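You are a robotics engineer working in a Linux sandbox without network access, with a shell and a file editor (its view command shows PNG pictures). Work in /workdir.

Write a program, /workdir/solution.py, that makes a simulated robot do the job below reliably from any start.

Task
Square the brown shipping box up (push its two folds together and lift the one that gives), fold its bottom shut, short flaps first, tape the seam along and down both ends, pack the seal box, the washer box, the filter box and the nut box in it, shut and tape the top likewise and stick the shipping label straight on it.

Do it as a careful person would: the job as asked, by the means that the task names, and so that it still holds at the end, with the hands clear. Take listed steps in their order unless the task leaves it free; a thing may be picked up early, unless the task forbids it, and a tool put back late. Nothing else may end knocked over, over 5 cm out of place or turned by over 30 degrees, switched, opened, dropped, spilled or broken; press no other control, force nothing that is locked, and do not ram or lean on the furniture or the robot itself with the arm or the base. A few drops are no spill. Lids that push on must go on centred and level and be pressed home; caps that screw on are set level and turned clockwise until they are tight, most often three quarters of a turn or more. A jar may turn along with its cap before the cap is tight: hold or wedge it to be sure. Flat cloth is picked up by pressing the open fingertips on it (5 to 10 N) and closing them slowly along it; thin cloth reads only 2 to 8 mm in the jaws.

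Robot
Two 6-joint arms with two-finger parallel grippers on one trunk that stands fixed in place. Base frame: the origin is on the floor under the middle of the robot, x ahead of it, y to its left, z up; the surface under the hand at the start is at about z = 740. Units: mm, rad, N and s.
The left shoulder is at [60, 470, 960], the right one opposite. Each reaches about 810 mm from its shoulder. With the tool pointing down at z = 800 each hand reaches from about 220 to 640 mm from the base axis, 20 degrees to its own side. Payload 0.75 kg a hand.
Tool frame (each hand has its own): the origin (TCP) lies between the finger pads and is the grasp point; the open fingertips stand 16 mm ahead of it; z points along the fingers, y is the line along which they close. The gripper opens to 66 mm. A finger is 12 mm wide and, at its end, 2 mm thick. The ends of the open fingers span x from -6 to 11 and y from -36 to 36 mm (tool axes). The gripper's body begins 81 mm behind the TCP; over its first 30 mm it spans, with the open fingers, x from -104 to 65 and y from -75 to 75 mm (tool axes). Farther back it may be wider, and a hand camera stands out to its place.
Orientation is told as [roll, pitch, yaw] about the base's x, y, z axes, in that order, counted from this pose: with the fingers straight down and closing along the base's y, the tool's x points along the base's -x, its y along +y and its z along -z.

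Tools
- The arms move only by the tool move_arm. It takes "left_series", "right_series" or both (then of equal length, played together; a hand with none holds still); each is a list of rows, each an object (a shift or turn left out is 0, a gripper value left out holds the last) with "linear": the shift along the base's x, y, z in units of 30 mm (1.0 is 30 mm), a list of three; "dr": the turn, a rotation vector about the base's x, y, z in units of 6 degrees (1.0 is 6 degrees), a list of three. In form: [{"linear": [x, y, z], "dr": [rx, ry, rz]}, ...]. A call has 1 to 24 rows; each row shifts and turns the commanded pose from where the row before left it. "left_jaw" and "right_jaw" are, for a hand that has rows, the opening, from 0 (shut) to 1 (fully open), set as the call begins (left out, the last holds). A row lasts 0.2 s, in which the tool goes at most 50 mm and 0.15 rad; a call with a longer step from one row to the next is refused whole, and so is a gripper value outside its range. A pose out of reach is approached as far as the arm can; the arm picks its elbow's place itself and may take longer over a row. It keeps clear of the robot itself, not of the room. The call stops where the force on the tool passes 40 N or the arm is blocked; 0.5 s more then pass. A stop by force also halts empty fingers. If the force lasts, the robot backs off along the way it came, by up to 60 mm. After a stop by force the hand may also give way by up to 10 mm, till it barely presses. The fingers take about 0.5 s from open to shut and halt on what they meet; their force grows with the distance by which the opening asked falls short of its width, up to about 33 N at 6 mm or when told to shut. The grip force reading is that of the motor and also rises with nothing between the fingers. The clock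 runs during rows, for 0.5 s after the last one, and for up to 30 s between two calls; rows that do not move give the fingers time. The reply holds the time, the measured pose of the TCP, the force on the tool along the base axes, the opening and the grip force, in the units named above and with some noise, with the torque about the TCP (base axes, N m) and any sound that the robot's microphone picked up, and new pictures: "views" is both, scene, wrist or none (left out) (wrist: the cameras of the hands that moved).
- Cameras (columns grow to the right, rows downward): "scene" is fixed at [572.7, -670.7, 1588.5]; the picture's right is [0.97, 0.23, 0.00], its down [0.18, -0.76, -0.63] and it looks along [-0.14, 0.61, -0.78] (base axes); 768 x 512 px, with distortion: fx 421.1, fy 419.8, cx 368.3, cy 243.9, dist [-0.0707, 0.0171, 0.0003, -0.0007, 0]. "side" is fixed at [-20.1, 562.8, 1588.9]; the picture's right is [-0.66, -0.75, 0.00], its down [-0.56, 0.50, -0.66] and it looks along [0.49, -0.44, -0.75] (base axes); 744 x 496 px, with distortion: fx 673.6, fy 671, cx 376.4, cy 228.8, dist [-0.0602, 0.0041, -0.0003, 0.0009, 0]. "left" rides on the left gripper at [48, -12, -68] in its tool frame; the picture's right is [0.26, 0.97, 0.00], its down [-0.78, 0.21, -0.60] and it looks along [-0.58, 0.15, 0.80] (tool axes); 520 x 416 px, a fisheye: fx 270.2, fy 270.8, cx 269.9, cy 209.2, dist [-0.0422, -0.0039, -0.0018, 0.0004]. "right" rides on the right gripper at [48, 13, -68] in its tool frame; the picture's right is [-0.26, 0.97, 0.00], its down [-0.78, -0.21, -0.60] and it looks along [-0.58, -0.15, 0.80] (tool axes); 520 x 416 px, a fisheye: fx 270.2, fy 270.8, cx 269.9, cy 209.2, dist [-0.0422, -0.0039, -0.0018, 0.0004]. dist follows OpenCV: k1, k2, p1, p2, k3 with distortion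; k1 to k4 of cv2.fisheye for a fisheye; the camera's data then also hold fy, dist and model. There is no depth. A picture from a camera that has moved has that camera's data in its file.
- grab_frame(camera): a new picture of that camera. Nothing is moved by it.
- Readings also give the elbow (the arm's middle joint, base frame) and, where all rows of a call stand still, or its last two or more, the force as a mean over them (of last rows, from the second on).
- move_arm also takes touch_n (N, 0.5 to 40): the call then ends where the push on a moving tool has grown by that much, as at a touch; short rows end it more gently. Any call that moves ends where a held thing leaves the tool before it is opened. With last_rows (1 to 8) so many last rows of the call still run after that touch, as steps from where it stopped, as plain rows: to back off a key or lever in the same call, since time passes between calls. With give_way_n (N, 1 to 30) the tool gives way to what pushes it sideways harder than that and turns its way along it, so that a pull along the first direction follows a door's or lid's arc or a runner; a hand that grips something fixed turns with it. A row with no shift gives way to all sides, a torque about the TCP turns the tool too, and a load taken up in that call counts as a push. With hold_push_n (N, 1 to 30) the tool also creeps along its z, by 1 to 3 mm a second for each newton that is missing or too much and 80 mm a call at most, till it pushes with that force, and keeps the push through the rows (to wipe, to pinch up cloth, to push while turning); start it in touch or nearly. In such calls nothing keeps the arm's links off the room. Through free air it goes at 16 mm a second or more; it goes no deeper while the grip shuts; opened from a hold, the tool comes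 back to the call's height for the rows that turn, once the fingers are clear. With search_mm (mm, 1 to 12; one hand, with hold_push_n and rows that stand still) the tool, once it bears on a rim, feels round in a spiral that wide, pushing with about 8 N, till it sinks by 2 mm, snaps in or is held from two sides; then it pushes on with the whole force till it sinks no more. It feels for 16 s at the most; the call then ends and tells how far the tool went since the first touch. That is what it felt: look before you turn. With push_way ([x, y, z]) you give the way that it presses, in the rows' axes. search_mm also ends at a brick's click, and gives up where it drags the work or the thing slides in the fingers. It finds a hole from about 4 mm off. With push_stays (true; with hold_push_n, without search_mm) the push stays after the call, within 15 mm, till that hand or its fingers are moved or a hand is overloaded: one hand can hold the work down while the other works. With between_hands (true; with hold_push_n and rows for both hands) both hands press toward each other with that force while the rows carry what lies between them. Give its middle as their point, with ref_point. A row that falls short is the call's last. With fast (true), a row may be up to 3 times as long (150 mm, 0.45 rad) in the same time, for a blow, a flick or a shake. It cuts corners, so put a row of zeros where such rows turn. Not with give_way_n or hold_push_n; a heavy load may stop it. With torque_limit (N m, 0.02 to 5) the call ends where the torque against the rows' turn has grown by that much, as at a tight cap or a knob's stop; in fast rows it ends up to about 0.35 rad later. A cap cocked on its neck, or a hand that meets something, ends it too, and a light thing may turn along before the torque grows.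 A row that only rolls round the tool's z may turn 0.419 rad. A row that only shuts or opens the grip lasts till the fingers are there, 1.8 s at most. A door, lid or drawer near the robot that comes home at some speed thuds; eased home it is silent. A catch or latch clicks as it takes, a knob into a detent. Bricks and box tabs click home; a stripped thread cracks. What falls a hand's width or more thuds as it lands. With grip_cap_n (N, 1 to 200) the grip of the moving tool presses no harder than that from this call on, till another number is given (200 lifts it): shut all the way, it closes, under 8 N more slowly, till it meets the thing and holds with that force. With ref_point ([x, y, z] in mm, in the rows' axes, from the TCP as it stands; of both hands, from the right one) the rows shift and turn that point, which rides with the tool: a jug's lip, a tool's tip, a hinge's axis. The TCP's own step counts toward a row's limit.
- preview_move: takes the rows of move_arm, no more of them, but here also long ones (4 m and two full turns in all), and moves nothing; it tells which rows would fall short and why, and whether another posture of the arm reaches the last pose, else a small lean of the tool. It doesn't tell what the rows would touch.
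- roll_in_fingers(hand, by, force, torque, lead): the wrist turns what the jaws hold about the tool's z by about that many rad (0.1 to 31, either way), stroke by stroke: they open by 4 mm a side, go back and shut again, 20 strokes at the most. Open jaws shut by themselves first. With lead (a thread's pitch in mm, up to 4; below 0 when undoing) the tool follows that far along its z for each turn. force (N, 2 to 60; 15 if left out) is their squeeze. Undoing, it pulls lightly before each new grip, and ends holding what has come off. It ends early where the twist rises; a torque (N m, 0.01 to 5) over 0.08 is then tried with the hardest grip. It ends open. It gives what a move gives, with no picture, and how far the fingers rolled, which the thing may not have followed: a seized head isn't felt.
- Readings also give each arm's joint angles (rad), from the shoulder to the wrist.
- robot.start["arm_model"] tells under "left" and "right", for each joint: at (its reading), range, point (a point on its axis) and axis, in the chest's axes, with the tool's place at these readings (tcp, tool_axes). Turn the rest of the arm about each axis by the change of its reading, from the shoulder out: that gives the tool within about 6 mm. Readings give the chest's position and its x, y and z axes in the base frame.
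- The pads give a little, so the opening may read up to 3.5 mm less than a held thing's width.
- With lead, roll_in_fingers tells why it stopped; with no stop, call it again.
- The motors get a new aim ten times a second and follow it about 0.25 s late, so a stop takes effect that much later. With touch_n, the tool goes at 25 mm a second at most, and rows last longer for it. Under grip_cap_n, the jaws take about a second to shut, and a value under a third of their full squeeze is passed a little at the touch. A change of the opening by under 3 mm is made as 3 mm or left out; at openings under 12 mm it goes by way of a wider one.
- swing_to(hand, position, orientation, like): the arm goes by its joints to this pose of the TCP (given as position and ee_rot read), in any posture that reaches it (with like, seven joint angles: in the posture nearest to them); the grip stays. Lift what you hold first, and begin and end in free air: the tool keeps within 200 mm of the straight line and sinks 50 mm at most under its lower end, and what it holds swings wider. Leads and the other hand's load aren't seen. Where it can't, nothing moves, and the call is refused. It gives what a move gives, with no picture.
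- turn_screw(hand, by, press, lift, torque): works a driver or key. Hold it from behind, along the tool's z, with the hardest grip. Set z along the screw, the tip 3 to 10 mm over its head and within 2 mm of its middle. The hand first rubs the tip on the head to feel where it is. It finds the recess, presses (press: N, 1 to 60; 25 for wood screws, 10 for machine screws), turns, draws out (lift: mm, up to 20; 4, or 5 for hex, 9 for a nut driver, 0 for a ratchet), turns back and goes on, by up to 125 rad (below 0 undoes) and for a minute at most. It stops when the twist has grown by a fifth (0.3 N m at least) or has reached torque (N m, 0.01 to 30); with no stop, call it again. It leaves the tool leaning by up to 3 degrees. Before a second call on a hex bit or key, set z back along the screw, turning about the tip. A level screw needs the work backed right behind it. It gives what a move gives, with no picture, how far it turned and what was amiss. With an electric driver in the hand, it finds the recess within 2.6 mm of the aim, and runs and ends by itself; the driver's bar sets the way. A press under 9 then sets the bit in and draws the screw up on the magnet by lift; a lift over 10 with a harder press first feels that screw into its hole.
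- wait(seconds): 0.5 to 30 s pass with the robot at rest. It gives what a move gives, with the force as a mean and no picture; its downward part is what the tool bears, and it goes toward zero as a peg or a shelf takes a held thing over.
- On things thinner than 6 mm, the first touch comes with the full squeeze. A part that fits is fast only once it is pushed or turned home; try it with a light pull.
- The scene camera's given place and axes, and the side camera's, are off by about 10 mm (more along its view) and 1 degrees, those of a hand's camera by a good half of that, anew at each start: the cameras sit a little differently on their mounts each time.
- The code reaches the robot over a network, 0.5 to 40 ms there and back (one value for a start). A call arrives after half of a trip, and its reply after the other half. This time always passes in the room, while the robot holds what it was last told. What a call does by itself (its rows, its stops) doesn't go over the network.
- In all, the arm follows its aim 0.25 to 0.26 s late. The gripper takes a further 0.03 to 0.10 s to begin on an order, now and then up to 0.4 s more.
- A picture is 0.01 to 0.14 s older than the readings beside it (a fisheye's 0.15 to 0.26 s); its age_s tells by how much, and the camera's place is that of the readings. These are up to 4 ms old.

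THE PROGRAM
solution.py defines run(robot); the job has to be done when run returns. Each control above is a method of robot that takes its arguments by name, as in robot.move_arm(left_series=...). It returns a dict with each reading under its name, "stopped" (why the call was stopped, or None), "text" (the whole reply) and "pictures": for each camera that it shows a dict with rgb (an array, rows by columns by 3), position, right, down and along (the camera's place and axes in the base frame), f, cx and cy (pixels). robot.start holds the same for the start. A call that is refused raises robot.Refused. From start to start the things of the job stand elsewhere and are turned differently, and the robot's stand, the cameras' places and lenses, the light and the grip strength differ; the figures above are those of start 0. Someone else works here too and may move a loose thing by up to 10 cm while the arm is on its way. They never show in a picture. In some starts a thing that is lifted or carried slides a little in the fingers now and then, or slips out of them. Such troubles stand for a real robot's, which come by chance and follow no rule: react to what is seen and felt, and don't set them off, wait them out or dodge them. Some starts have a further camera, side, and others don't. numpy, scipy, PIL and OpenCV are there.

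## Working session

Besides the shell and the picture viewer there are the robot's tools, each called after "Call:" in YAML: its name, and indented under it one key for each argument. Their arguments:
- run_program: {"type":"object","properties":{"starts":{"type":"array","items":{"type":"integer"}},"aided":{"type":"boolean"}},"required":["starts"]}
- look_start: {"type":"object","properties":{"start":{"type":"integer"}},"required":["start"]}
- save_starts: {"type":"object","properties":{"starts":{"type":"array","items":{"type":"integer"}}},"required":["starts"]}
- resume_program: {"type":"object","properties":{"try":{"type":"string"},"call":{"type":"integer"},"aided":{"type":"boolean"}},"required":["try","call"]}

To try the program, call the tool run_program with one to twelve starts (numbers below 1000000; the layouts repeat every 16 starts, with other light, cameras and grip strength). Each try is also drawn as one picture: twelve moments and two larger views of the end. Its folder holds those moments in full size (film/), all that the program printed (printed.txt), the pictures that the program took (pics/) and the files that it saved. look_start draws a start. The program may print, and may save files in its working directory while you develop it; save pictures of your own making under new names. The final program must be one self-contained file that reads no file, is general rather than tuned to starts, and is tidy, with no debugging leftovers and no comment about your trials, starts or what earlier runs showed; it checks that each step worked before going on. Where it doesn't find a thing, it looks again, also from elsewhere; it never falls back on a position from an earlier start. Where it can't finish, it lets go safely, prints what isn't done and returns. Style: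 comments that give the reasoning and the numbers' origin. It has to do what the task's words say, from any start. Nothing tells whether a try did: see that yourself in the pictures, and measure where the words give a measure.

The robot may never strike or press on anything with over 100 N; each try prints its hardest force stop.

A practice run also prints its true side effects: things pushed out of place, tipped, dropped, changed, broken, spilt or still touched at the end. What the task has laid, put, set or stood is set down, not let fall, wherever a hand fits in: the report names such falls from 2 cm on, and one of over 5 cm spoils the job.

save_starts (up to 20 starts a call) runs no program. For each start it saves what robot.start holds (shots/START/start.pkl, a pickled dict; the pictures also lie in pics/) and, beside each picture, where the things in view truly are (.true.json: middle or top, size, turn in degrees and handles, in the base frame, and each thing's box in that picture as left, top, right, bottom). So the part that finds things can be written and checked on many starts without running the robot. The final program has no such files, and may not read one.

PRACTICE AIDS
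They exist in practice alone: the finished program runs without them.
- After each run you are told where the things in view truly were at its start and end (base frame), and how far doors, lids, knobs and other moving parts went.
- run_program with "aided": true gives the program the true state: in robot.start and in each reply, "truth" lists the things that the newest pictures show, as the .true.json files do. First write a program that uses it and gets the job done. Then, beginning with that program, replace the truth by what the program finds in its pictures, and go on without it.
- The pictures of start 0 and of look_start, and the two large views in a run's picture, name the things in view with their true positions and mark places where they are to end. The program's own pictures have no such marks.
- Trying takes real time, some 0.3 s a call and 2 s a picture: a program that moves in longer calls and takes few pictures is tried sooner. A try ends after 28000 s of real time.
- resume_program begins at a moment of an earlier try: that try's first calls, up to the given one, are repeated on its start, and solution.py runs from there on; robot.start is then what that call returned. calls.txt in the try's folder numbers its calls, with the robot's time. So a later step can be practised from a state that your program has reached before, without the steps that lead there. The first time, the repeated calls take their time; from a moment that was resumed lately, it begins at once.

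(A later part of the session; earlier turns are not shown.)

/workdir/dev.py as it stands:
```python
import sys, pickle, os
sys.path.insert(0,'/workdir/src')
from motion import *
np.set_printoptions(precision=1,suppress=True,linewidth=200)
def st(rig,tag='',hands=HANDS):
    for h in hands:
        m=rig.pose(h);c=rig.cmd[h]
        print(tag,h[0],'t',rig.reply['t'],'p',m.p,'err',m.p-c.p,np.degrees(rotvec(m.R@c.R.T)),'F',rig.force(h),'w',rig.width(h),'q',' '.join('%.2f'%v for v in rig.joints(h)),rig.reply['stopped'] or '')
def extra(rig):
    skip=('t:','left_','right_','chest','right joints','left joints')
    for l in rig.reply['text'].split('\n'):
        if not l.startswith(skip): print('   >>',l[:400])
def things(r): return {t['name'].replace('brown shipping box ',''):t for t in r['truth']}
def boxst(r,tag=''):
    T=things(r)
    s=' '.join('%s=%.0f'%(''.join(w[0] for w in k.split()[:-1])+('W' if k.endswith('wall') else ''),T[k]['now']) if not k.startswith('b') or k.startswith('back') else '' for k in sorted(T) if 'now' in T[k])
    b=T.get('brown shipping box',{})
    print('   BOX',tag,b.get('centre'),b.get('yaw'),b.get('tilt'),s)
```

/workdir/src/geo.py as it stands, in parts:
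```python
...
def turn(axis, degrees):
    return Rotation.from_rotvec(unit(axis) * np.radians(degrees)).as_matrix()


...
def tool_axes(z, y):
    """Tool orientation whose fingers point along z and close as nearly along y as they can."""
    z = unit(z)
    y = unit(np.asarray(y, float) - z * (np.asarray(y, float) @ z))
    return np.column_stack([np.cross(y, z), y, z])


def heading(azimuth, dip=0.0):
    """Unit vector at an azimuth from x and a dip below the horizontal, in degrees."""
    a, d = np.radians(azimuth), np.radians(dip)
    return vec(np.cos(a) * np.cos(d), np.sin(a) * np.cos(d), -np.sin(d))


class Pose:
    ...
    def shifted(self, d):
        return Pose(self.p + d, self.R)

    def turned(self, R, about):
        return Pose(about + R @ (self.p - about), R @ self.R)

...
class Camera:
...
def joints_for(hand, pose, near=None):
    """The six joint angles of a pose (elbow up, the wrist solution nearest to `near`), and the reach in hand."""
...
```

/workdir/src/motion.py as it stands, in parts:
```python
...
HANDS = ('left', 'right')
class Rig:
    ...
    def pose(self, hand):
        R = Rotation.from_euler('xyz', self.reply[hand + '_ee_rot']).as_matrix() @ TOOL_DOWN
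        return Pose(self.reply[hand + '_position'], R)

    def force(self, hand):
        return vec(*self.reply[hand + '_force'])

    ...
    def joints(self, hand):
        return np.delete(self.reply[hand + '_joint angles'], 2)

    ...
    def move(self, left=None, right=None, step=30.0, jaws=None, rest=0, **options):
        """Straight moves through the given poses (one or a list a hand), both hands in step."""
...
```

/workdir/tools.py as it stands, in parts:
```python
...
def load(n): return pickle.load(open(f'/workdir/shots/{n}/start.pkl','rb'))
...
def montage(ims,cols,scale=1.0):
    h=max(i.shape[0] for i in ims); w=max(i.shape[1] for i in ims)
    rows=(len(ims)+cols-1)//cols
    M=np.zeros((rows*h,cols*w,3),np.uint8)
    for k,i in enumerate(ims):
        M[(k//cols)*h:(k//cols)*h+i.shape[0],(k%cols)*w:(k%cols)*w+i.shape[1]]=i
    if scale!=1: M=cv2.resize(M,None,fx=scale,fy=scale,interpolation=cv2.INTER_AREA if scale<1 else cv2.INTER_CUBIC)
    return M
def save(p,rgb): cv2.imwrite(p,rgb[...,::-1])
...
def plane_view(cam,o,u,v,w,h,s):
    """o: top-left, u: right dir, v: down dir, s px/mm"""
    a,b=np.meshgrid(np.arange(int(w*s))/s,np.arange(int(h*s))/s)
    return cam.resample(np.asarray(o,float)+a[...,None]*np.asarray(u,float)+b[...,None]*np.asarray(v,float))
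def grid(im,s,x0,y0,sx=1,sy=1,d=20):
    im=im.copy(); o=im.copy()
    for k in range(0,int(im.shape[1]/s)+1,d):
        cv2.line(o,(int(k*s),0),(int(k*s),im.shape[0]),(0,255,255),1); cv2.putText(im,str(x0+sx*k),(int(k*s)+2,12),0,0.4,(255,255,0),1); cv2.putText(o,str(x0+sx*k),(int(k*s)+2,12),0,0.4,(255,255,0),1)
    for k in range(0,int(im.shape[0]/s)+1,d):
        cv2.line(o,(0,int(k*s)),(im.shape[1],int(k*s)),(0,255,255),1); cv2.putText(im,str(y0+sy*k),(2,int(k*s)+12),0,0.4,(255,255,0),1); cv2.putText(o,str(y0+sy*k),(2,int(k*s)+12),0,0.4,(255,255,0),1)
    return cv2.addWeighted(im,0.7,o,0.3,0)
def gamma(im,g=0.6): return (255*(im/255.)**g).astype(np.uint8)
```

Call:
run_program:
  starts: [4]

```text
start 4: the program ran to its end; ended at 13 s after 8 calls; force stops 0; side effects: none; picture: runs/006_start4/film.png
truly, at the start (base frame, mm): brown shipping box middle [410.0, 50.0, 742.0], turned -90.0 degrees; seal box middle [631.0, 421.0, 764.0], turned 150.0 degrees; brown shipping box inside top [365.0, 50.0, 818.0], turned -90.0 degrees; washer box middle [579.0, 336.0, 766.0], turned 145.0 degrees; filter box middle [521.0, 489.0, 763.0], turned 147.0 degrees; nut box middle [468.0, 405.0, 765.0], turned 151.0 degrees; shipping label middle [450.0, -450.0, 821.0], turned -90.0 degrees; brown shipping box back bottom flap middle [321.0, -100.0, 751.0], turned to 0.0 degrees (shut 90.0, open 0.0); brown shipping box back wall middle [410.0, -100.0, 751.0], turned to 178.0 degrees (shut 90.0, open 0.0); brown shipping box front bottom flap middle [321.0, 50.0, 742.0], turned to 0.0 degrees (shut 90.0, open 0.0); brown shipping box left bottom flap middle [325.0, 85.0, 748.0], turned to 0.0 degrees (shut 90.0, open 0.0); brown shipping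 box back top flap middle [499.0, -100.0, 751.0], turned to 0.0 degrees (shut 90.0, open 0.0); brown shipping box left wall middle [410.0, 85.0, 748.0], turned to 2.0 degrees (shut 90.0, open 0.0); brown shipping box front top flap middle [499.0, 50.0, 742.0], turned to 0.0 degrees (shut 90.0, open 0.0); brown shipping box left top flap middle [495.0, 85.0, 748.0], turned to 0.0 degrees (shut 90.0, open 0.0); red tape gun middle [410.0, -315.0, 775.0], turned 0.0 degrees
truly, at the end (base frame, mm): brown shipping box middle [410.0, 50.0, 742.0], turned -90.0 degrees; seal box middle [631.0, 421.0, 764.0], turned 150.0 degrees; brown shipping box inside top [365.0, 50.0, 818.0], turned -90.0 degrees; washer box middle [579.0, 336.0, 766.0], turned 145.0 degrees; filter box middle [521.0, 489.0, 763.0], turned 147.0 degrees; nut box middle [468.0, 405.0, 765.0], turned 151.0 degrees; shipping label middle [450.0, -450.0, 821.0], turned -90.0 degrees; brown shipping box left wall middle [410.0, 85.0, 748.0], turned to 2.0 degrees (shut 90.0, open 0.0); brown shipping box left bottom flap middle [325.0, 85.0, 748.0], turned to 0.0 degrees (shut 90.0, open 0.0); brown shipping box left top flap middle [495.0, 85.0, 748.0], turned to 0.0 degrees (shut 90.0, open 0.0); brown shipping box front bottom flap middle [321.0, 50.0, 742.0], turned to 0.0 degrees (shut 90.0, open 0.0); brown shipping box front top flap middle [499.0, 50.0, 742.0], turned to 0.0 degrees (shut 90.0, open 0.0); brown shipping box back bottom flap middle [321.0, -100.0, 751.0], turned to 0.0 degrees (shut 90.0, open 0.0); brown shipping box back wall middle [410.0, -100.0, 751.0], turned to 178.0 degrees (shut 90.0, open 0.0); order board middle [554.0, 410.0, 743.0], turned 58.0 degrees; brown shipping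 box back top flap middle [499.0, -100.0, 751.0], turned to 0.0 degrees (shut 90.0, open 0.0)
truly, parts that move: brown shipping box back bottom flap turns from 90 (shut) to 0 (open) degrees: 0 at the start, 0 to 0 on the way, 0 at the end; brown shipping box back wall turns from 90 (shut) to 0 (open) degrees: 178 at the start, 178 to 178 on the way, 178 at the end; brown shipping box front bottom flap turns from 90 (shut) to 0 (open) degrees: 0 at the start, 0 to 0 on the way, 0 at the end; brown shipping box left bottom flap turns from 90 (shut) to 0 (open) degrees: 0 at the start, 0 to 0 on the way, 0 at the end; brown shipping box back top flap turns from 90 (shut) to 0 (open) degrees: 0 at the start, 0 to 0 on the way, 0 at the end; brown shipping box left wall turns from 90 (shut) to 0 (open) degrees: 2 at the start, 2 to 2 on the way, 2 at the end; brown shipping box front top flap turns from 90 (shut) to 0 (open) degrees: 0 at the start, 0 to 0 on the way, 0 at the end; brown shipping box left top flap turns from 90 (shut) to 0 (open) degrees: 0 at the start, 0 to 0 on the way, 0 at the end
a l t 4.2 p [378.7 204.4 958.5] err [-1.3  4.4 -1.5] [ 0.3 -0.2  0.2] F [-0.5  2.7  0.4] w 66.0 q 0.70 0.23 1.61 -0.01 1.30 0.70 
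a r t 4.2 p [ 329.2  -58.  1065.2] err [-0.8  2.   5.2] [-0.1  0.7  1.2] F [-1.8  0.5  2.7] w 66.0 q 0.73 0.09 2.15 2.22 0.92 -2.46 
b l t 7.5 p [376.6 202.6 957.9] err [-3.4  2.6 -2.1] [-0.1  1.3  0.1] F [-4.5  3.4 -1. ] w 66.0 q 0.69 0.24 1.60 0.02 1.32 -0.88 
b r t 7.5 p [ 329.2  -58.2 1064.8] err [-0.8  1.8  4.8] [-0.2  0.7  1.3] F [-1.   0.7  2.1] w 66.0 q 0.73 0.09 2.15 2.22 0.92 -2.46 
c l t 9.5 p [376.8 202.3 958.1] err [-3.2  2.3 -1.9] [-0.2  1.3 -0. ] F [-4.9  3.1 -0.9] w 0.0 q 0.69 0.24 1.60 0.02 1.32 -0.88 
c r t 9.5 p [ 329.7  -58.4 1064.3] err [-0.3  1.6  4.3] [-0.2  0.7  1.2] F [-1.3 -1.1  3.4] w 66.0 q 0.73 0.09 2.15 2.22 0.92 -2.46 
d l t 12.9 p [378.2 204.  957.8] err [-1.8  4.  -2.2] [1.2 2.  0.2] F [-4.6  3.6 -0.5] w 0.0 q 0.69 0.25 1.58 0.01 1.35 -2.45 
d r t 12.9 p [ 329.7  -58.5 1064. ] err [-0.3  1.5  4. ] [-0.2  0.8  1.2] F [-1.3 -0.2  2.3] w 66.0 q 0.73 0.09 2.15 2.22 0.92 -2.46
```

```bash
cd /workdir; python3 -c "
from tools import *
P=pickle.load(open('runs/006_start4/pics.pkl','rb'))
ims=[]
for k,ax in (('a',0),('b',1),('c',1),('d',0)):
    pic,p,R=P[k]; T=Pose(p,R)
    o=np.array([0,0,-240.]); o[ax]=-130
    ims.append(grid(gamma(plane_view(Camera(pic),T@o,R[:,ax],R[:,2],260,280,2.4),0.45),2.4,-130,-240))
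save('tmp/a.png',montage(ims,2))
"
```

```text
(no output)
```

View /workdir/tmp/a.png

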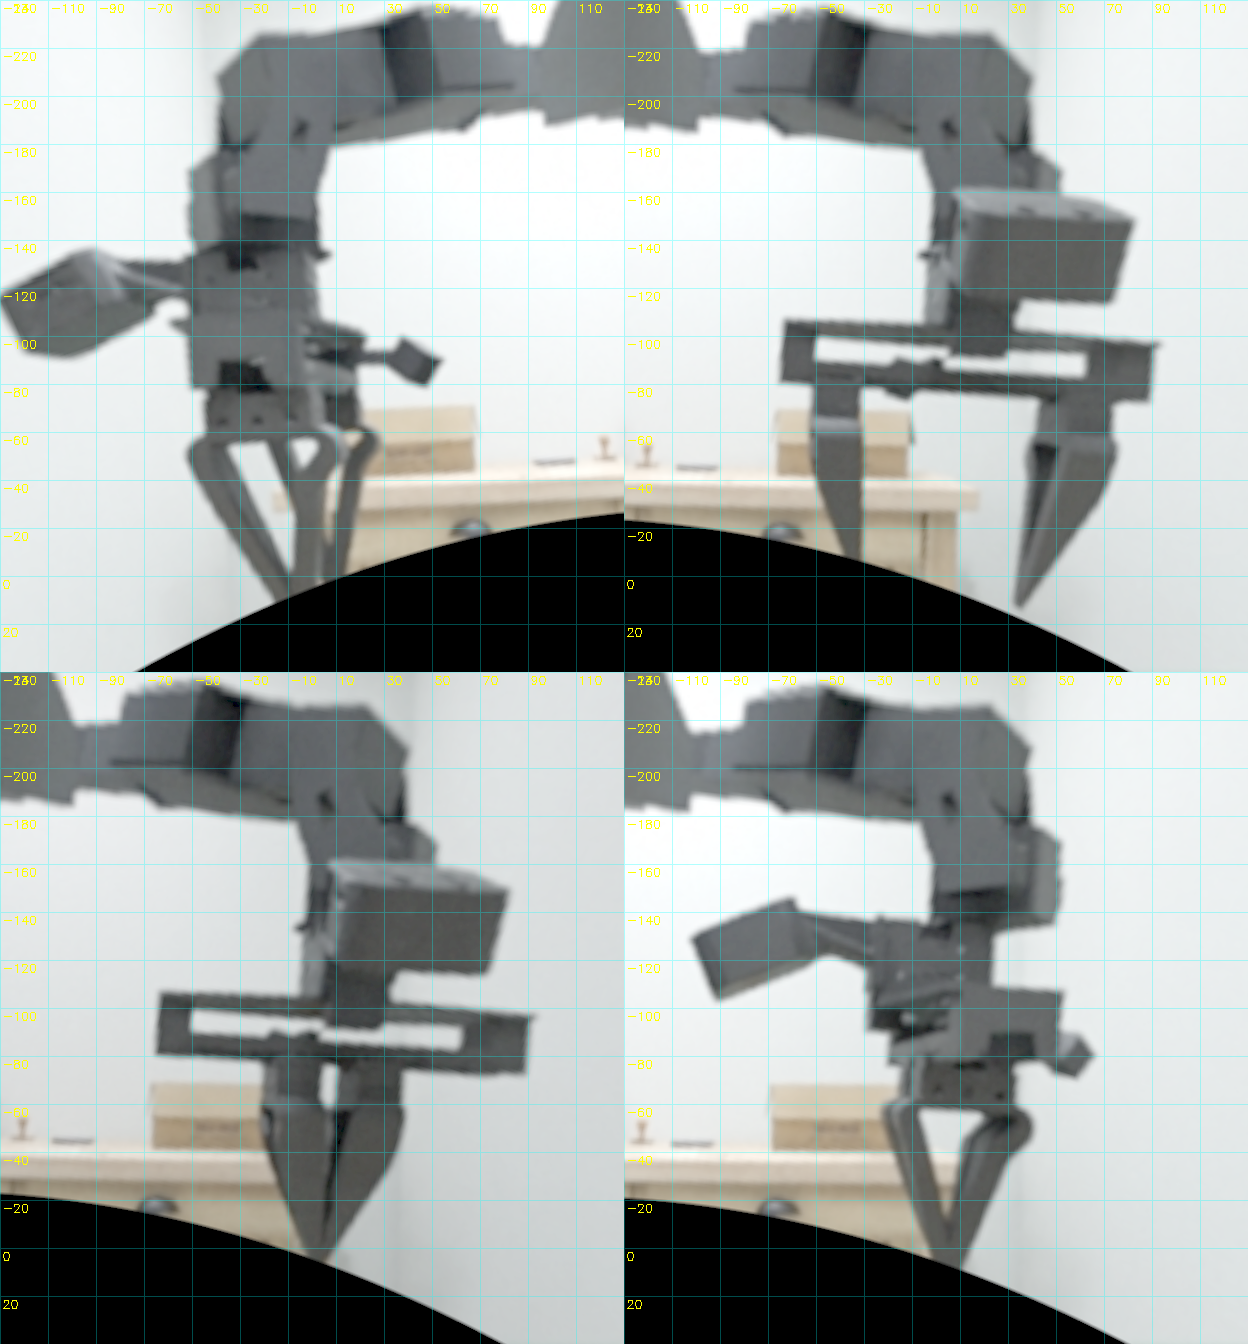

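```bash
cd /workdir; cat > solution.py <<'EOF'
import sys
sys.path.insert(0,'/workdir')
from dev import *
def run(robot):
    rig=Rig(robot)
    def show(tag,pic=False,hands=['right']):
        st(rig,tag,hands); 
        r=robot.grab_frame(camera='side') if pic else rig.reply
        boxst(r)
    RL=tool_axes(heading(-90,55),X); RR=tool_axes(heading(90,55),-X)
    def tip(p,R): return Pose(np.array(p,float)-R@vec(3,0,16),R)
    rig.move(left=tip([410,200,850],RL),right=tip([410,-230,850],RR),jaws={'left':50,'right':50})
    rig.move(left=tip([410,180,760],RL),right=tip([410,-228,760],RR))
    rig.move(left=tip([410,180,732],RL),right=tip([410,-228,730],RR),step=5);show('touch',True,HANDS)
    l=tip([410,158,737],RL);r=tip([410,-212,737],RR)
    rig.move(left=l,right=r,step=5);show('in',False,HANDS)
    for k in range(4):
        r=r.shifted([0,4,2]); rig.move(right=r,step=5);show('push')
    base=r
    for a in (8,16,25,40,60,75,90):
        r=base.shifted([0,150*(1-np.cos(np.radians(a))),150*np.sin(np.radians(a))])
        rig.move(right=r,step=10);show('arc%d'%a,a in(25,90))
    rig.move(right=r.shifted([0,-30,-10]),step=5);show('back',True)
EOF
```

```text
(no output)
```

Call:
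run_program:
  starts: [4]
  aided: true

```text
start 4: the program ran to its end; ended at 24 s after 20 calls; force stops 2, the hardest at 42 N; side effects: none; picture: runs/007_start4/film.png
truly, at the start (base frame, mm): brown shipping box middle [410.0, 50.0, 742.0], turned -90.0 degrees; seal box middle [631.0, 421.0, 764.0], turned 150.0 degrees; brown shipping box inside top [365.0, 50.0, 818.0], turned -90.0 degrees; washer box middle [579.0, 336.0, 766.0], turned 145.0 degrees; filter box middle [521.0, 489.0, 763.0], turned 147.0 degrees; nut box middle [468.0, 405.0, 765.0], turned 151.0 degrees; shipping label middle [450.0, -450.0, 821.0], turned -90.0 degrees; brown shipping box back bottom flap middle [321.0, -100.0, 751.0], turned to 0.0 degrees (shut 90.0, open 0.0); brown shipping box back wall middle [410.0, -100.0, 751.0], turned to 178.0 degrees (shut 90.0, open 0.0); brown shipping box front bottom flap middle [321.0, 50.0, 742.0], turned to 0.0 degrees (shut 90.0, open 0.0); brown shipping box left bottom flap middle [325.0, 85.0, 748.0], turned to 0.0 degrees (shut 90.0, open 0.0); brown shipping box back top flap middle [499.0, -100.0, 751.0], turned to 0.0 degrees (shut 90.0, open 0.0); brown shipping box left wall middle [410.0, 85.0, 748.0], turned to 2.0 degrees (shut 90.0, open 0.0); brown shipping box front top flap middle [499.0, 50.0, 742.0], turned to 0.0 degrees (shut 90.0, open 0.0); brown shipping box left top flap middle [495.0, 85.0, 748.0], turned to 0.0 degrees (shut 90.0, open 0.0); red tape gun middle [410.0, -315.0, 775.0], turned 0.0 degrees
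truly, at the end (base frame, mm): brown shipping box middle [410.0, 50.0, 742.0], turned -90.0 degrees; seal box middle [631.0, 421.0, 764.0], turned 150.0 degrees; brown shipping box inside top [365.0, 50.0, 818.0], turned -90.0 degrees; washer box middle [579.0, 336.0, 766.0], turned 145.0 degrees; filter box middle [521.0, 489.0, 763.0], turned 147.0 degrees; nut box middle [468.0, 405.0, 765.0], turned 151.0 degrees; shipping label middle [450.0, -450.0, 821.0], turned -90.0 degrees; brown shipping box left wall middle [410.0, 85.0, 748.0], turned to 2.0 degrees (shut 90.0, open 0.0); brown shipping box left top flap middle [495.0, 85.0, 748.0], turned to 0.0 degrees (shut 90.0, open 0.0); brown shipping box back wall middle [410.0, -100.0, 751.0], turned to 178.0 degrees (shut 90.0, open 0.0); brown shipping box left bottom flap middle [325.0, 85.0, 748.0], turned to 0.0 degrees (shut 90.0, open 0.0); brown shipping box front top flap middle [499.0, 50.0, 742.0], turned to 0.0 degrees (shut 90.0, open 0.0); brown shipping box back bottom flap middle [321.0, -100.0, 751.0], turned to 0.0 degrees (shut 90.0, open 0.0); brown shipping box back top flap middle [499.0, -100.0, 751.0], turned to 0.0 degrees (shut 90.0, open 0.0); brown shipping box front bottom flap middle [321.0, 50.0, 742.0], turned to 0.0 degrees (shut 90.0, open 0.0); red tape gun middle [410.0, -304.0, 775.0], turned -3.0 degrees
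truly, parts that move: brown shipping box back bottom flap turns from 90 (shut) to 0 (open) degrees: 0 at the start, 0 to 0 on the way, 0 at the end; brown shipping box back wall turns from 90 (shut) to 0 (open) degrees: 178 at the start, 178 to 178 on the way, 178 at the end; brown shipping box front bottom flap turns from 90 (shut) to 0 (open) degrees: 0 at the start, 0 to 0 on the way, 0 at the end; brown shipping box left bottom flap turns from 90 (shut) to 0 (open) degrees: 0 at the start, 0 to 0 on the way, 0 at the end; brown shipping box back top flap turns from 90 (shut) to 0 (open) degrees: 0 at the start, 0 to 0 on the way, 0 at the end; brown shipping box left wall turns from 90 (shut) to 0 (open) degrees: 2 at the start, 2 to 2 on the way, 2 at the end; brown shipping box front top flap turns from 90 (shut) to 0 (open) degrees: 0 at the start, 0 to 0 on the way, 0 at the end; brown shipping box left top flap turns from 90 (shut) to 0 (open) degrees: 0 at the start, 0 to 0 on the way, 0 at the end
0 q 0.37 0.55 1.98 1.14 0.63 -2.17 
   BOX  [410.0, 50.0, 742.0] -90.0 0 bb=0 bt=0 bW=178 fb=0 ft=0 lb=0 lt=0 lW=2
push r t 11.1 p [ 424.9 -213.   777.6] err [14.9 -2.3 21.8] [ 1.2 -2.7 -0.9] F [-8.4 -7.5 27.2] w 50.0 q 0.37 0.56 1.97 1.13 0.63 -2.15 
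   BOX  [410.0, 50.0, 742.0] -90.0 0 bb=0 bt=0 bW=178 fb=0 ft=0 lb=0 lt=0 lW=2
push r t 11.8 p [ 425.8 -212.1  777.7] err [15.8 -5.4 19.9] [ 1.1 -2.5 -1.5] F [-7.5 -8.3 26.7] w 50.0 q 0.38 0.56 1.97 1.12 0.62 -2.13 
   BOX  [410.0, 50.0, 742.0] -90.0 0 bb=0 bt=0 bW=178 fb=0 ft=0 lb=0 lt=0 lW=2
push r t 12.6 p [ 425.4 -206.8  777.5] err [15.4 -4.1 17.7] [ 1.  -2.5 -1.2] F [-6.1 -6.6 22.6] w 50.0 q 0.39 0.56 1.96 1.12 0.62 -2.12 
   BOX  [410.0, 50.0, 742.0] -90.0 0 bb=0 bt=0 bW=178 fb=0 ft=0 lb=0 lt=0 lW=2
arc8 r t 13.7 p [ 414.2 -203.1  777.9] err [ 4.2 -1.8 -2.8] [-0.1 -0.2 -0.3] F [ 6.9  1.8 -3. ] w 50.0 q 0.41 0.55 1.96 1.05 0.64 -2.04 
   BOX  [410.0, 50.0, 742.0] -90.0 0 bb=0 bt=0 bW=178 fb=0 ft=0 lb=0 lt=0 lW=2
arc16 r t 14.8 p [ 410.  -200.9  794.4] err [ 0.  -4.  -6.8] [-0.5  0.7 -0.1] F [ 2.5  0.3 -5.8] w 50.0 q 0.42 0.51 1.96 0.99 0.67 -1.95 
   BOX  [410.0, 50.0, 742.0] -90.0 0 bb=0 bt=0 bW=178 fb=0 ft=0 lb=0 lt=0 lW=2
arc25 r t 15.9 p [ 407.5 -194.3  813.1] err [ -2.5  -5.6 -10.1] [-0.7  1.  -0.2] F [-1.5 -0.9 -4.6] w 50.0 q 0.44 0.46 1.95 0.93 0.70 -1.86 
   BOX  [410.0, 50.0, 742.0] -90.0 0 bb=0 bt=0 bW=178 fb=0 ft=0 lb=0 lt=0 lW=2
arc40 r t 17.3 p [ 408.7 -172.9  845. ] err [ -1.3  -5.3 -11.2] [-0.8  1.1 -0.2] F [-1.6 -1.5 -5. ] w 50.0 q 0.48 0.41 1.89 0.84 0.74 -1.69 
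   BOX  [410.0, 50.0, 742.0] -90.0 0 bb=0 bt=0 bW=178 fb=0 ft=0 lb=0 lt=0 lW=2
arc60 r t 19.0 p [ 409.4 -131.4  878.3] err [ -0.6  -3.7 -11.4] [-1.1  1.  -0.1] F [-1.5 -1.6 -4.8] w 50.0 q 0.57 0.40 1.77 0.74 0.78 -1.48 
   BOX  [410.0, 50.0, 742.0] -90.0 0 bb=0 bt=0 bW=178 fb=0 ft=0 lb=0 lt=0 lW=2
arc75 r t 20.4 p [411.  -95.  902.1] err [ 1.  -3.5 -2.6] [-0.5 -0.   0. ] F [-7.3 -5.8 -0.3] w 50.0 q 0.64 0.41 1.66 0.68 0.81 -1.35 
   BOX  [410.0, 50.0, 742.0] -90.0 0 bb=0 bt=0 bW=178 fb=0 ft=0 lb=0 lt=0 lW=2
arc90 r t 21.7 p [410.5 -56.  906.7] err [ 0.5 -3.3 -3.1] [-0.6 -0.   0. ] F [-7.3 -6.  -0.9] w 50.0 q 0.71 0.48 1.53 0.63 0.82 -1.23 
   BOX  [410.0, 50.0, 742.0] -90.0 0 bb=0 bt=0 bW=178 fb=0 ft=0 lb=0 lt=0 lW=2
back r t 23.6 p [411.1 -81.  889.4] err [  1.1   1.7 -10.4] [-1.   0.7  0.2] F [ 8.7  6.6 -1.4] w 50.0 q 0.67 0.46 1.62 0.67 0.80 -1.32 
   BOX  [410.0, 50.0, 742.0] -90.0 0 bb=0 bt=0 bW=178 fb=0 ft=0 lb=0 lt=0 lW=2
```

```bash
cd /workdir; sed -i 's/RR=tool_axes(heading(90,55),-X)/RR=tool_axes(heading(90,78),-X)/' solution.py; sed -i "s/^def st(rig,tag='',hands=HANDS):/def st(rig,tag='',hands=HANDS):/; s/rig.reply\['stopped'\] or '')/(rig.reply['stopped'] or '')[:70])/" dev.py
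cat > solution.py <<'EOF'
import sys
sys.path.insert(0,'/workdir')
from dev import *
def run(robot):
    rig=Rig(robot)
    def show(tag,pic=False,hands=['right']):
        st(rig,tag,hands); 
        r=robot.grab_frame(camera='side') if pic else rig.reply
        boxst(r)
    RL=tool_axes(heading(-90,55),X); RR=tool_axes(heading(90,78),-X)
    def tip(p,R): return Pose(np.array(p,float)-R@vec(3,0,16),R)
    rig.move(left=tip([410,200,850],RL),right=tip([410,-230,850],RR),jaws={'left':50,'right':50})
    rig.move(left=tip([410,180,760],RL),right=tip([410,-228,760],RR))
    rig.move(left=tip([410,180,732],RL),right=tip([410,-228,733],RR),step=5);show('touch',True,HANDS)
    l=tip([410,158,737],RL);r=tip([410,-212,737],RR)
    rig.move(left=l,right=r,step=5);show('in',False,HANDS)
    for k in range(4):
        r=r.shifted([0,4,2]); rig.move(right=r,step=5);show('push')
    base=r
    for a in (8,16,25,40,60,75,90):
        r=base.shifted([0,150*(1-np.cos(np.radians(a))),150*np.sin(np.radians(a))])
        r=r.turned(turn(X,min(a,30)),r@vec(3,0,16))
        rig.move(right=r,step=10);show('arc%d'%a,a in(25,90))
    rig.move(right=r.shifted([0,-30,-10]),step=5);show('back',True)
EOF
```

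```text
(no output)
```

Call:
run_program:
  starts: [4]
  aided: true

```text
start 4: the program ran to its end; ended at 22 s after 20 calls; force stops 1, the hardest at 40 N; side effects: ct carton left is still touched; picture: runs/008_start4/film.png
truly, at the start (base frame, mm): brown shipping box middle [410.0, 50.0, 742.0], turned -90.0 degrees; seal box middle [631.0, 421.0, 764.0], turned 150.0 degrees; brown shipping box inside top [365.0, 50.0, 818.0], turned -90.0 degrees; washer box middle [579.0, 336.0, 766.0], turned 145.0 degrees; filter box middle [521.0, 489.0, 763.0], turned 147.0 degrees; nut box middle [468.0, 405.0, 765.0], turned 151.0 degrees; shipping label middle [450.0, -450.0, 821.0], turned -90.0 degrees; brown shipping box back bottom flap middle [321.0, -100.0, 751.0], turned to 0.0 degrees (shut 90.0, open 0.0); brown shipping box back wall middle [410.0, -100.0, 751.0], turned to 178.0 degrees (shut 90.0, open 0.0); brown shipping box front bottom flap middle [321.0, 50.0, 742.0], turned to 0.0 degrees (shut 90.0, open 0.0); brown shipping box left bottom flap middle [325.0, 85.0, 748.0], turned to 0.0 degrees (shut 90.0, open 0.0); brown shipping box back top flap middle [499.0, -100.0, 751.0], turned to 0.0 degrees (shut 90.0, open 0.0); brown shipping box left wall middle [410.0, 85.0, 748.0], turned to 2.0 degrees (shut 90.0, open 0.0); brown shipping box front top flap middle [499.0, 50.0, 742.0], turned to 0.0 degrees (shut 90.0, open 0.0); brown shipping box left top flap middle [495.0, 85.0, 748.0], turned to 0.0 degrees (shut 90.0, open 0.0); red tape gun middle [410.0, -315.0, 775.0], turned 0.0 degrees
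truly, at the end (base frame, mm): brown shipping box middle [405.0, 69.0, 742.0], turned -88.0 degrees; seal box middle [631.0, 421.0, 764.0], turned 150.0 degrees; brown shipping box inside top [361.0, 68.0, 818.0], turned -88.0 degrees; washer box middle [579.0, 336.0, 766.0], turned 145.0 degrees; filter box middle [521.0, 489.0, 763.0], turned 147.0 degrees; nut box middle [468.0, 405.0, 765.0], turned 151.0 degrees; shipping label middle [450.0, -450.0, 821.0], turned -90.0 degrees; brown shipping box left wall middle [404.0, 104.0, 748.0], turned to 2.0 degrees (shut 90.0, open 0.0); brown shipping box left top flap middle [489.0, 107.0, 748.0], turned to 0.0 degrees (shut 90.0, open 0.0); brown shipping box left bottom flap middle [319.0, 101.0, 748.0], turned to 0.0 degrees (shut 90.0, open 0.0); brown shipping box back wall middle [410.0, -80.0, 751.0], turned to 178.0 degrees (shut 90.0, open 0.0); brown shipping box front top flap middle [494.0, 72.0, 742.0], turned to 0.0 degrees (shut 90.0, open 0.0); brown shipping box front bottom flap middle [316.0, 66.0, 742.0], turned to 0.0 degrees (shut 90.0, open 0.0); brown shipping box back top flap middle [499.0, -77.0, 751.0], turned to 0.0 degrees (shut 90.0, open 0.0); brown shipping box back bottom flap middle [322.0, -84.0, 751.0], turned to 0.0 degrees (shut 90.0, open 0.0); order board middle [554.0, 410.0, 743.0], turned 58.0 degrees
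truly, parts that move: brown shipping box back bottom flap turns from 90 (shut) to 0 (open) degrees: 0 at the start, 0 to 0 on the way, 0 at the end; brown shipping box back wall turns from 90 (shut) to 0 (open) degrees: 178 at the start, 178 to 178 on the way, 178 at the end; brown shipping box front bottom flap turns from 90 (shut) to 0 (open) degrees: 0 at the start, 0 to 0 on the way, 0 at the end; brown shipping box left bottom flap turns from 90 (shut) to 0 (open) degrees: 0 at the start, 0 to 0 on the way, 0 at the end; brown shipping box back top flap turns from 90 (shut) to 0 (open) degrees: 0 at the start, 0 to 0 on the way, 0 at the end; brown shipping box left wall turns from 90 (shut) to 0 (open) degrees: 2 at the start, 2 to 2 on the way, 2 at the end; brown shipping box front top flap turns from 90 (shut) to 0 (open) degrees: 0 at the start, 0 to 0 on the way, 0 at the end; brown shipping box left top flap turns from 90 (shut) to 0 (open) degrees: 0 at the start, 0 to 0 on the way, 0 at the end
7] w 50.5 q 0.55 0.57 1.85 0.30 0.64 -1.26 
   BOX  [410.0, 51.0, 742.0] -90.0 0 bb=0 bt=0 bW=178 fb=0 ft=0 lb=0 lt=0 lW=2
push r t 9.2 p [ 411.  -214.6  759. ] err [  1.  -10.2   1.7] [-0.3  0.1 -0.2] F [-5.8 -6.6  2.6] w 50.0 q 0.55 0.57 1.84 0.29 0.64 -1.25 
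   BOX  [409.0, 53.0, 742.0] -90.0 0 bb=0 bt=0 bW=178 fb=0 ft=0 lb=0 lt=0 lW=2
push r t 9.9 p [ 410.3 -205.   760.8] err [ 0.3 -4.6  1.5] [-0.  -0.2 -0. ] F [-6.6 -5.9  3.5] w 50.0 q 0.57 0.58 1.83 0.29 0.64 -1.23 
   BOX  [407.0, 62.0, 742.0] -89.0 0 bb=0 bt=0 bW=178 fb=0 ft=0 lb=0 lt=0 lW=2
push r t 10.7 p [ 409.8 -200.8  762.6] err [-0.2 -4.4  1.3] [-0.  -0.1 -0. ] F [-5.8 -4.6  1.7] w 50.0 q 0.58 0.58 1.82 0.29 0.65 -1.22 
   BOX  [406.0, 66.0, 742.0] -89.0 0 bb=0 bt=0 bW=178 fb=0 ft=0 lb=0 lt=0 lW=2
arc8 r t 11.8 p [ 410.9 -197.7  777.4] err [ 0.9 -0.5 -4.5] [-0.2 -0.   0. ] F [ 7.6  5.9 -4. ] w 50.0 q 0.53 0.54 1.87 0.52 0.62 -1.45 
   BOX  [405.0, 69.0, 742.0] -88.0 0 bb=0 bt=0 bW=178 fb=0 ft=0 lb=0 lt=0 lW=2
arc16 r t 12.9 p [ 411.9 -195.7  797.6] err [ 1.9 -0.6 -4.3] [-0.3  0.4 -0.4] F [ 6.1  3.9 -4.5] w 50.0 q 0.48 0.49 1.91 0.75 0.65 -1.68 
   BOX  [405.0, 69.0, 742.0] -88.0 0 bb=0 bt=0 bW=178 fb=0 ft=0 lb=0 lt=0 lW=2
arc25 r t 14.3 p [ 411.2 -188.5  818.9] err [ 1.2  0.7 -4.1] [-0.3  0.1 -0.5] F [ 7.   4.4 -4.5] w 50.0 q 0.43 0.46 1.95 1.00 0.70 -1.92 
   BOX  [405.0, 69.0, 742.0] -88.0 0 bb=0 bt=0 bW=178 fb=0 ft=0 lb=0 lt=0 lW=2
arc40 r t 15.6 p [ 409.4 -174.8  846. ] err [-0.6 -5.4 -9.3] [-0.8  1.  -0.7] F [-1.3 -1.6 -5.4] w 50.0 q 0.44 0.42 1.94 1.06 0.75 -1.92 
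   BOX  [405.0, 69.0, 742.0] -88.0 0 bb=0 bt=0 bW=178 fb=0 ft=0 lb=0 lt=0 lW=2
arc60 r t 17.4 p [ 409.8 -133.   878.3] err [ -0.2  -3.5 -10.5] [-1.   1.1 -0.7] F [ 0.1 -1.3 -4.5] w 50.0 q 0.53 0.40 1.84 0.96 0.76 -1.70 
   BOX  [405.0, 69.0, 742.0] -88.0 0 bb=0 bt=0 bW=178 fb=0 ft=0 lb=0 lt=0 lW=2
arc75 r t 18.7 p [411.  -96.8 902.9] err [ 1.  -3.5 -0.9] [-0.2  0.  -0.6] F [-6.6 -5.8  1.3] w 50.0 q 0.60 0.40 1.74 0.91 0.76 -1.57 
   BOX  [405.0, 69.0, 742.0] -88.0 0 bb=0 bt=0 bW=178 fb=0 ft=0 lb=0 lt=0 lW=2
arc90 r t 20.0 p [411.2 -57.9 907.3] err [ 1.2 -3.4 -1.6] [-0.3  0.1 -0.6] F [-7.3 -6.7  0.4] w 50.0 q 0.67 0.46 1.62 0.86 0.75 -1.44 
   BOX  [405.0, 69.0, 742.0] -88.0 0 bb=0 bt=0 bW=178 fb=0 ft=0 lb=0 lt=0 lW=2
back r t 22.0 p [412.7 -82.8 890.9] err [ 2.7  1.7 -8. ] [-0.6  0.5 -0.6] F [ 7.5  5.5 -2.4] w 50.0 q 0.63 0.45 1.70 0.91 0.75 -1.55 
   BOX  [405.0, 69.0, 742.0] -88.0 0 bb=0 bt=0 bW=178 fb=0 ft=0 lb=0 lt=0 lW=2
```

```bash
cd /workdir; grep -v BOX runs/008_start4/printed.txt | head -6 | cut -c1-210
```

```text
touch l t 6.0 p [407.  192.3 756.6] err [-3.   5.6  9.8] [-1.   1.  -0.3] F [-13.1  12.4  24.4] w 47.6 q 0.43 0.62 1.95 1.14 0.64 -2.11 
touch r t 6.0 p [ 409.9 -223.5  762.1] err [-0.1  4.9 12.8] [1.  0.8 0.8] F [-0.7  0.6  7.2] w 49.9 q 0.52 0.56 1.86 0.34 0.65 -1.33 
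in l t 7.4 p [407.5 191.5 757.4] err [0. 0. 0.] [0. 0. 0.] F [-0.1 -0.1  2.2] w 49.5 q 0.43 0.62 1.94 1.12 0.64 -2.07 stopped in row 4 (left hand): the force on the tool passed its limit a
in r t 7.4 p [ 409.  -220.8  760.4] err [0. 0. 0.] [0. 0. 0.] F [-2.2  0.3  1.3] w 49.9 q 0.53 0.57 1.85 0.34 0.66 -1.32 stopped in row 4 (left hand): the force on the tool passed its limit a
push r t 8.5 p [ 410.1 -216.3  758.8] err [ 0.1 -7.9  3.5] [-0.1  0.3 -0.1] F [-5.9 -5.9 12.7] w 50.5 q 0.55 0.57 1.85 0.30 0.64 -1.26 
push r t 9.2 p [ 411.  -214.6  759. ] err [  1.  -10.2   1.7] [-0.3  0.1 -0.2] F [-5.8 -6.6  2.6] w 50.0 q 0.55 0.57 1.84 0.29 0.64 -1.25 
```

```bash
cd /workdir; cat > solution.py <<'EOF'
import sys,time
sys.path.insert(0,'/workdir')
from dev import *
def run(robot):
    rig=Rig(robot); rng=np.random.default_rng(1); log=[]
    def P(h,p,az,dip,roll):
        s=SIDE[h]; z=heading(-s*az,dip); R=tool_axes(z,heading(90-s*az))@turn(Z,roll)
        return Pose([p[0],s*p[1],p[2]],R)
    x=np.array([380,200,930,40,55,0.]); lo=np.array([300,140,870,10,30,-60]);hi=np.array([480,350,1030,80,85,60])
    t0=time.time()
    for k in range(70):
        sc=[1,0.3,0.1,0.03][k%4]
        x=np.clip(x+sc*rng.normal(size=6)*[60,60,50,20,20,30],lo,hi)
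        before={h:(rig.cmd[h].p,rig.cmd[h].R) for h in HANDS}
        rig.move(left=P('left',x[:3],*x[3:]),right=P('right',x[:3],*x[3:]),step=25)
        for h in HANDS:
            m=rig.pose(h);c=rig.cmd[h]
            log.append(dict(h=h,k=k,c=(c.p,c.R),m=(m.p,m.R),b=before[h],q=rig.joints(h),F=rig.force(h),M=rig.reply[h+'_moment']))
    print(time.time()-t0)
    pickle.dump(log,open('log.pkl','wb'))
EOF
```

```text
(no output)
```

Call:
run_program:
  starts: [4,21]

```text
start 4: the program ran to its end; ended at 75 s after 70 calls; force stops 0; side effects: none; picture: runs/009_start4/film.png
truly, at the start (base frame, mm): brown shipping box middle [410.0, 50.0, 742.0], turned -90.0 degrees; seal box middle [631.0, 421.0, 764.0], turned 150.0 degrees; brown shipping box inside top [365.0, 50.0, 818.0], turned -90.0 degrees; washer box middle [579.0, 336.0, 766.0], turned 145.0 degrees; filter box middle [521.0, 489.0, 763.0], turned 147.0 degrees; nut box middle [468.0, 405.0, 765.0], turned 151.0 degrees; shipping label middle [450.0, -450.0, 821.0], turned -90.0 degrees; brown shipping box back bottom flap middle [321.0, -100.0, 751.0], turned to 0.0 degrees (shut 90.0, open 0.0); brown shipping box back wall middle [410.0, -100.0, 751.0], turned to 178.0 degrees (shut 90.0, open 0.0); brown shipping box front bottom flap middle [321.0, 50.0, 742.0], turned to 0.0 degrees (shut 90.0, open 0.0); brown shipping box left bottom flap middle [325.0, 85.0, 748.0], turned to 0.0 degrees (shut 90.0, open 0.0); brown shipping box back top flap middle [499.0, -100.0, 751.0], turned to 0.0 degrees (shut 90.0, open 0.0); brown shipping box left wall middle [410.0, 85.0, 748.0], turned to 2.0 degrees (shut 90.0, open 0.0); brown shipping box front top flap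 middle [499.0, 50.0, 742.0], turned to 0.0 degrees (shut 90.0, open 0.0); brown shipping box left top flap middle [495.0, 85.0, 748.0], turned to 0.0 degrees (shut 90.0, open 0.0); red tape gun middle [410.0, -315.0, 775.0], turned 0.0 degrees
truly, at the end (base frame, mm): brown shipping box middle [410.0, 50.0, 742.0], turned -90.0 degrees; seal box middle [631.0, 421.0, 764.0], turned 150.0 degrees; brown shipping box inside top [365.0, 50.0, 818.0], turned -90.0 degrees; washer box middle [579.0, 336.0, 766.0], turned 145.0 degrees; filter box middle [521.0, 489.0, 763.0], turned 147.0 degrees; nut box middle [468.0, 405.0, 765.0], turned 151.0 degrees; shipping label middle [450.0, -450.0, 821.0], turned -90.0 degrees; brown shipping box right bottom flap middle [325.0, -135.0, 744.0], turned to -0.0 degrees (shut 90.0, open 0.0); brown shipping box back bottom flap middle [321.0, -100.0, 751.0], turned to 0.0 degrees (shut 90.0, open 0.0); brown shipping box left bottom flap middle [325.0, 85.0, 748.0], turned to 0.0 degrees (shut 90.0, open 0.0); brown shipping box right wall middle [410.0, -135.0, 744.0], turned to 2.0 degrees (shut 90.0, open 0.0); brown shipping box back wall middle [410.0, -100.0, 751.0], turned to 178.0 degrees (shut 90.0, open 0.0); brown shipping box left wall middle [410.0, 85.0, 748.0], turned to 2.0 degrees (shut 90.0, open 0.0); brown shipping box front bottom flap middle [321.0, 50.0, 742.0], turned to 0.0 degrees (shut 90.0, open 0.0); red tape gun middle [410.0, -315.0, 775.0], turned 0.0 degrees; brown shipping box right top flap middle [495.0, -135.0, 744.0], turned to -0.0 degrees (shut 90.0, open 0.0)
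truly, parts that move: brown shipping box back bottom flap turns from 90 (shut) to 0 (open) degrees: 0 at the start, 0 to 0 on the way, 0 at the end; brown shipping box back wall turns from 90 (shut) to 0 (open) degrees: 178 at the start, 178 to 178 on the way, 178 at the end; brown shipping box front bottom flap turns from 90 (shut) to 0 (open) degrees: 0 at the start, 0 to 0 on the way, 0 at the end; brown shipping box left bottom flap turns from 90 (shut) to 0 (open) degrees: 0 at the start, 0 to 0 on the way, 0 at the end; brown shipping box back top flap turns from 90 (shut) to 0 (open) degrees: 0 at the start, 0 to 0 on the way, 0 at the end; brown shipping box left wall turns from 90 (shut) to 0 (open) degrees: 2 at the start, 2 to 2 on the way, 2 at the end; brown shipping box front top flap turns from 90 (shut) to 0 (open) degrees: 0 at the start, 0 to 0 on the way, 0 at the end; brown shipping box left top flap turns from 90 (shut) to 0 (open) degrees: 0 at the start, 0 to 0 on the way, 0 at the end
99.86962842941284

start 21: the program ran to its end; ended at 77 s after 70 calls; force stops 0; side effects: none; picture: runs/009_start21/film.png
truly, at the start (base frame, mm): brown shipping box middle [500.0, 33.0, 742.0], turned -88.0 degrees; seal box middle [603.0, 293.0, 764.0], turned 103.0 degrees; brown shipping box inside top [455.0, 32.0, 818.0], turned -88.0 degrees; washer box middle [504.0, 275.0, 766.0], turned 98.0 degrees; filter box middle [578.0, 421.0, 763.0], turned 100.0 degrees; nut box middle [480.0, 403.0, 765.0], turned 104.0 degrees; shipping label middle [486.0, -518.0, 821.0], turned -92.0 degrees; brown shipping box back bottom flap middle [416.0, -119.0, 751.0], turned to 0.0 degrees (shut 90.0, open 0.0); brown shipping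 box front bottom flap middle [411.0, 30.0, 742.0], turned to 0.0 degrees (shut 90.0, open 0.0); brown shipping box left bottom flap middle [414.0, 66.0, 748.0], turned to 0.0 degrees (shut 90.0, open 0.0); order board middle [542.0, 343.0, 743.0], turned 11.0 degrees; brown shipping box back wall middle [505.0, -116.0, 751.0], turned to 178.0 degrees (shut 90.0, open 0.0); brown shipping box right wall middle [506.0, -152.0, 744.0], turned to 2.0 degrees (shut 90.0, open 0.0); brown shipping box left wall middle [499.0, 69.0, 748.0], turned to 2.0 degrees (shut 90.0, open 0.0); brown shipping box back top flap middle [594.0, -113.0, 751.0], turned to 0.0 degrees (shut 90.0, open 0.0); brown shipping box front top flap middle [589.0, 37.0, 742.0], turned to 0.0 degrees (shut 90.0, open 0.0)
truly, at the end (base frame, mm): brown shipping box middle [500.0, 33.0, 742.0], turned -88.0 degrees; seal box middle [603.0, 293.0, 764.0], turned 103.0 degrees; brown shipping box inside top [455.0, 32.0, 818.0], turned -88.0 degrees; washer box middle [504.0, 275.0, 766.0], turned 98.0 degrees; filter box middle [578.0, 421.0, 763.0], turned 100.0 degrees; nut box middle [480.0, 403.0, 765.0], turned 104.0 degrees; shipping label middle [486.0, -518.0, 821.0], turned -92.0 degrees; brown shipping box right bottom flap middle [421.0, -154.0, 744.0], turned to -0.0 degrees (shut 90.0, open 0.0); brown shipping box back bottom flap middle [416.0, -119.0, 751.0], turned to 0.0 degrees (shut 90.0, open 0.0); brown shipping box left bottom flap middle [414.0, 66.0, 748.0], turned to 0.0 degrees (shut 90.0, open 0.0); brown shipping box front bottom flap middle [411.0, 30.0, 742.0], turned to 0.0 degrees (shut 90.0, open 0.0); brown shipping box right wall middle [506.0, -152.0, 744.0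], turned to 2.0 degrees (shut 90.0, open 0.0); brown shipping box back wall middle [505.0, -116.0, 751.0], turned to 178.0 degrees (shut 90.0, open 0.0); brown shipping box left wall middle [499.0, 69.0, 748.0], turned to 2.0 degrees (shut 90.0, open 0.0); red tape gun middle [452.0, -381.0, 775.0], turned -2.0 degrees; brown shipping box back top flap middle [594.0, -113.0, 751.0], turned to 0.0 degrees (shut 90.0, open 0.0)
truly, parts that move: brown shipping box back bottom flap turns from 90 (shut) to 0 (open) degrees: 0 at the start, 0 to 0 on the way, 0 at the end; brown shipping box front bottom flap turns from 90 (shut) to 0 (open) degrees: 0 at the start, 0 to 0 on the way, 0 at the end; brown shipping box left bottom flap turns from 90 (shut) to 0 (open) degrees: 0 at the start, 0 to 0 on the way, 0 at the end; brown shipping box back wall turns from 90 (shut) to 0 (open) degrees: 178 at the start, 178 to 178 on the way, 178 at the end; brown shipping box right wall turns from 90 (shut) to 0 (open) degrees: 2 at the start, 2 to 2 on the way, 2 at the end; brown shipping box left wall turns from 90 (shut) to 0 (open) degrees: 2 at the start, 2 to 2 on the way, 2 at the end; brown shipping box back top flap turns from 90 (shut) to 0 (open) degrees: 0 at the start, 0 to 0 on the way, 0 at the end; brown shipping box front top flap turns from 90 (shut) to 0 (open) degrees: 0 at the start, 0 to 0 on the way, 0 at the end
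103.11376619338989
```

```bash
cd /workdir; ls runs
```

```text
002_start4
003_start4
004_start4
005_start4
006_start4
007_start4
008_start4
009_start21
009_start4
```

```bash
cd /workdir; cat > tmp/fr.py <<'EOF'
from tools import *
np.set_printoptions(precision=1,suppress=True,linewidth=200)
ims=[]
for run in ('009_start4','009_start21'):
  L=pickle.load(open(f'runs/{run}/log.pkl','rb'))
  for h in ('left','right'):
    l=[e for e in L if e['h']==h]
    qc=np.array([joints_for(h,Pose(*e['c']),e['q'])[0] for e in l])
    qm=np.array([joints_for(h,Pose(*e['m']),e['q'])[0] for e in l])
    e=(qm-qc)[1:]*1000; d=np.diff(qm,axis=0)*1000
    print(run,h)
    for j in range(6):
        up=d[:,j]>15; dn=d[:,j]<-15
        print(j,'up %.1f±%.1f dn %.1f±%.1f'%(e[up,j].mean(),e[up,j].std(),e[dn,j].mean(),e[dn,j].std()),'all range',e[:,j].min().round(1),e[:,j].max().round(1))
        im=np.full((200,300,3),255,np.uint8); cv2.line(im,(0,100),(300,100),(0,0,0));cv2.line(im,(150,0),(150,200),(0,0,0))
        for a,b in zip(d[:,j],e[:,j]): cv2.circle(im,(int(150+np.arcsinh(a/5)*28),int(100-b*4)),2,(255,0,0),-1)
        ims.append(im)
save('tmp/a.png',montage(ims,6))
EOF
PYTHONPATH=. python3 tmp/fr.py
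```

```text
Traceback (most recent call last):
  File "/workdir/tmp/fr.py", line 1, in <module>
    from tools import *
  File "/workdir/tools.py", line 2, in <module>
    import numpy as np, cv2
ModuleNotFoundError: No module named 'cv2'
```

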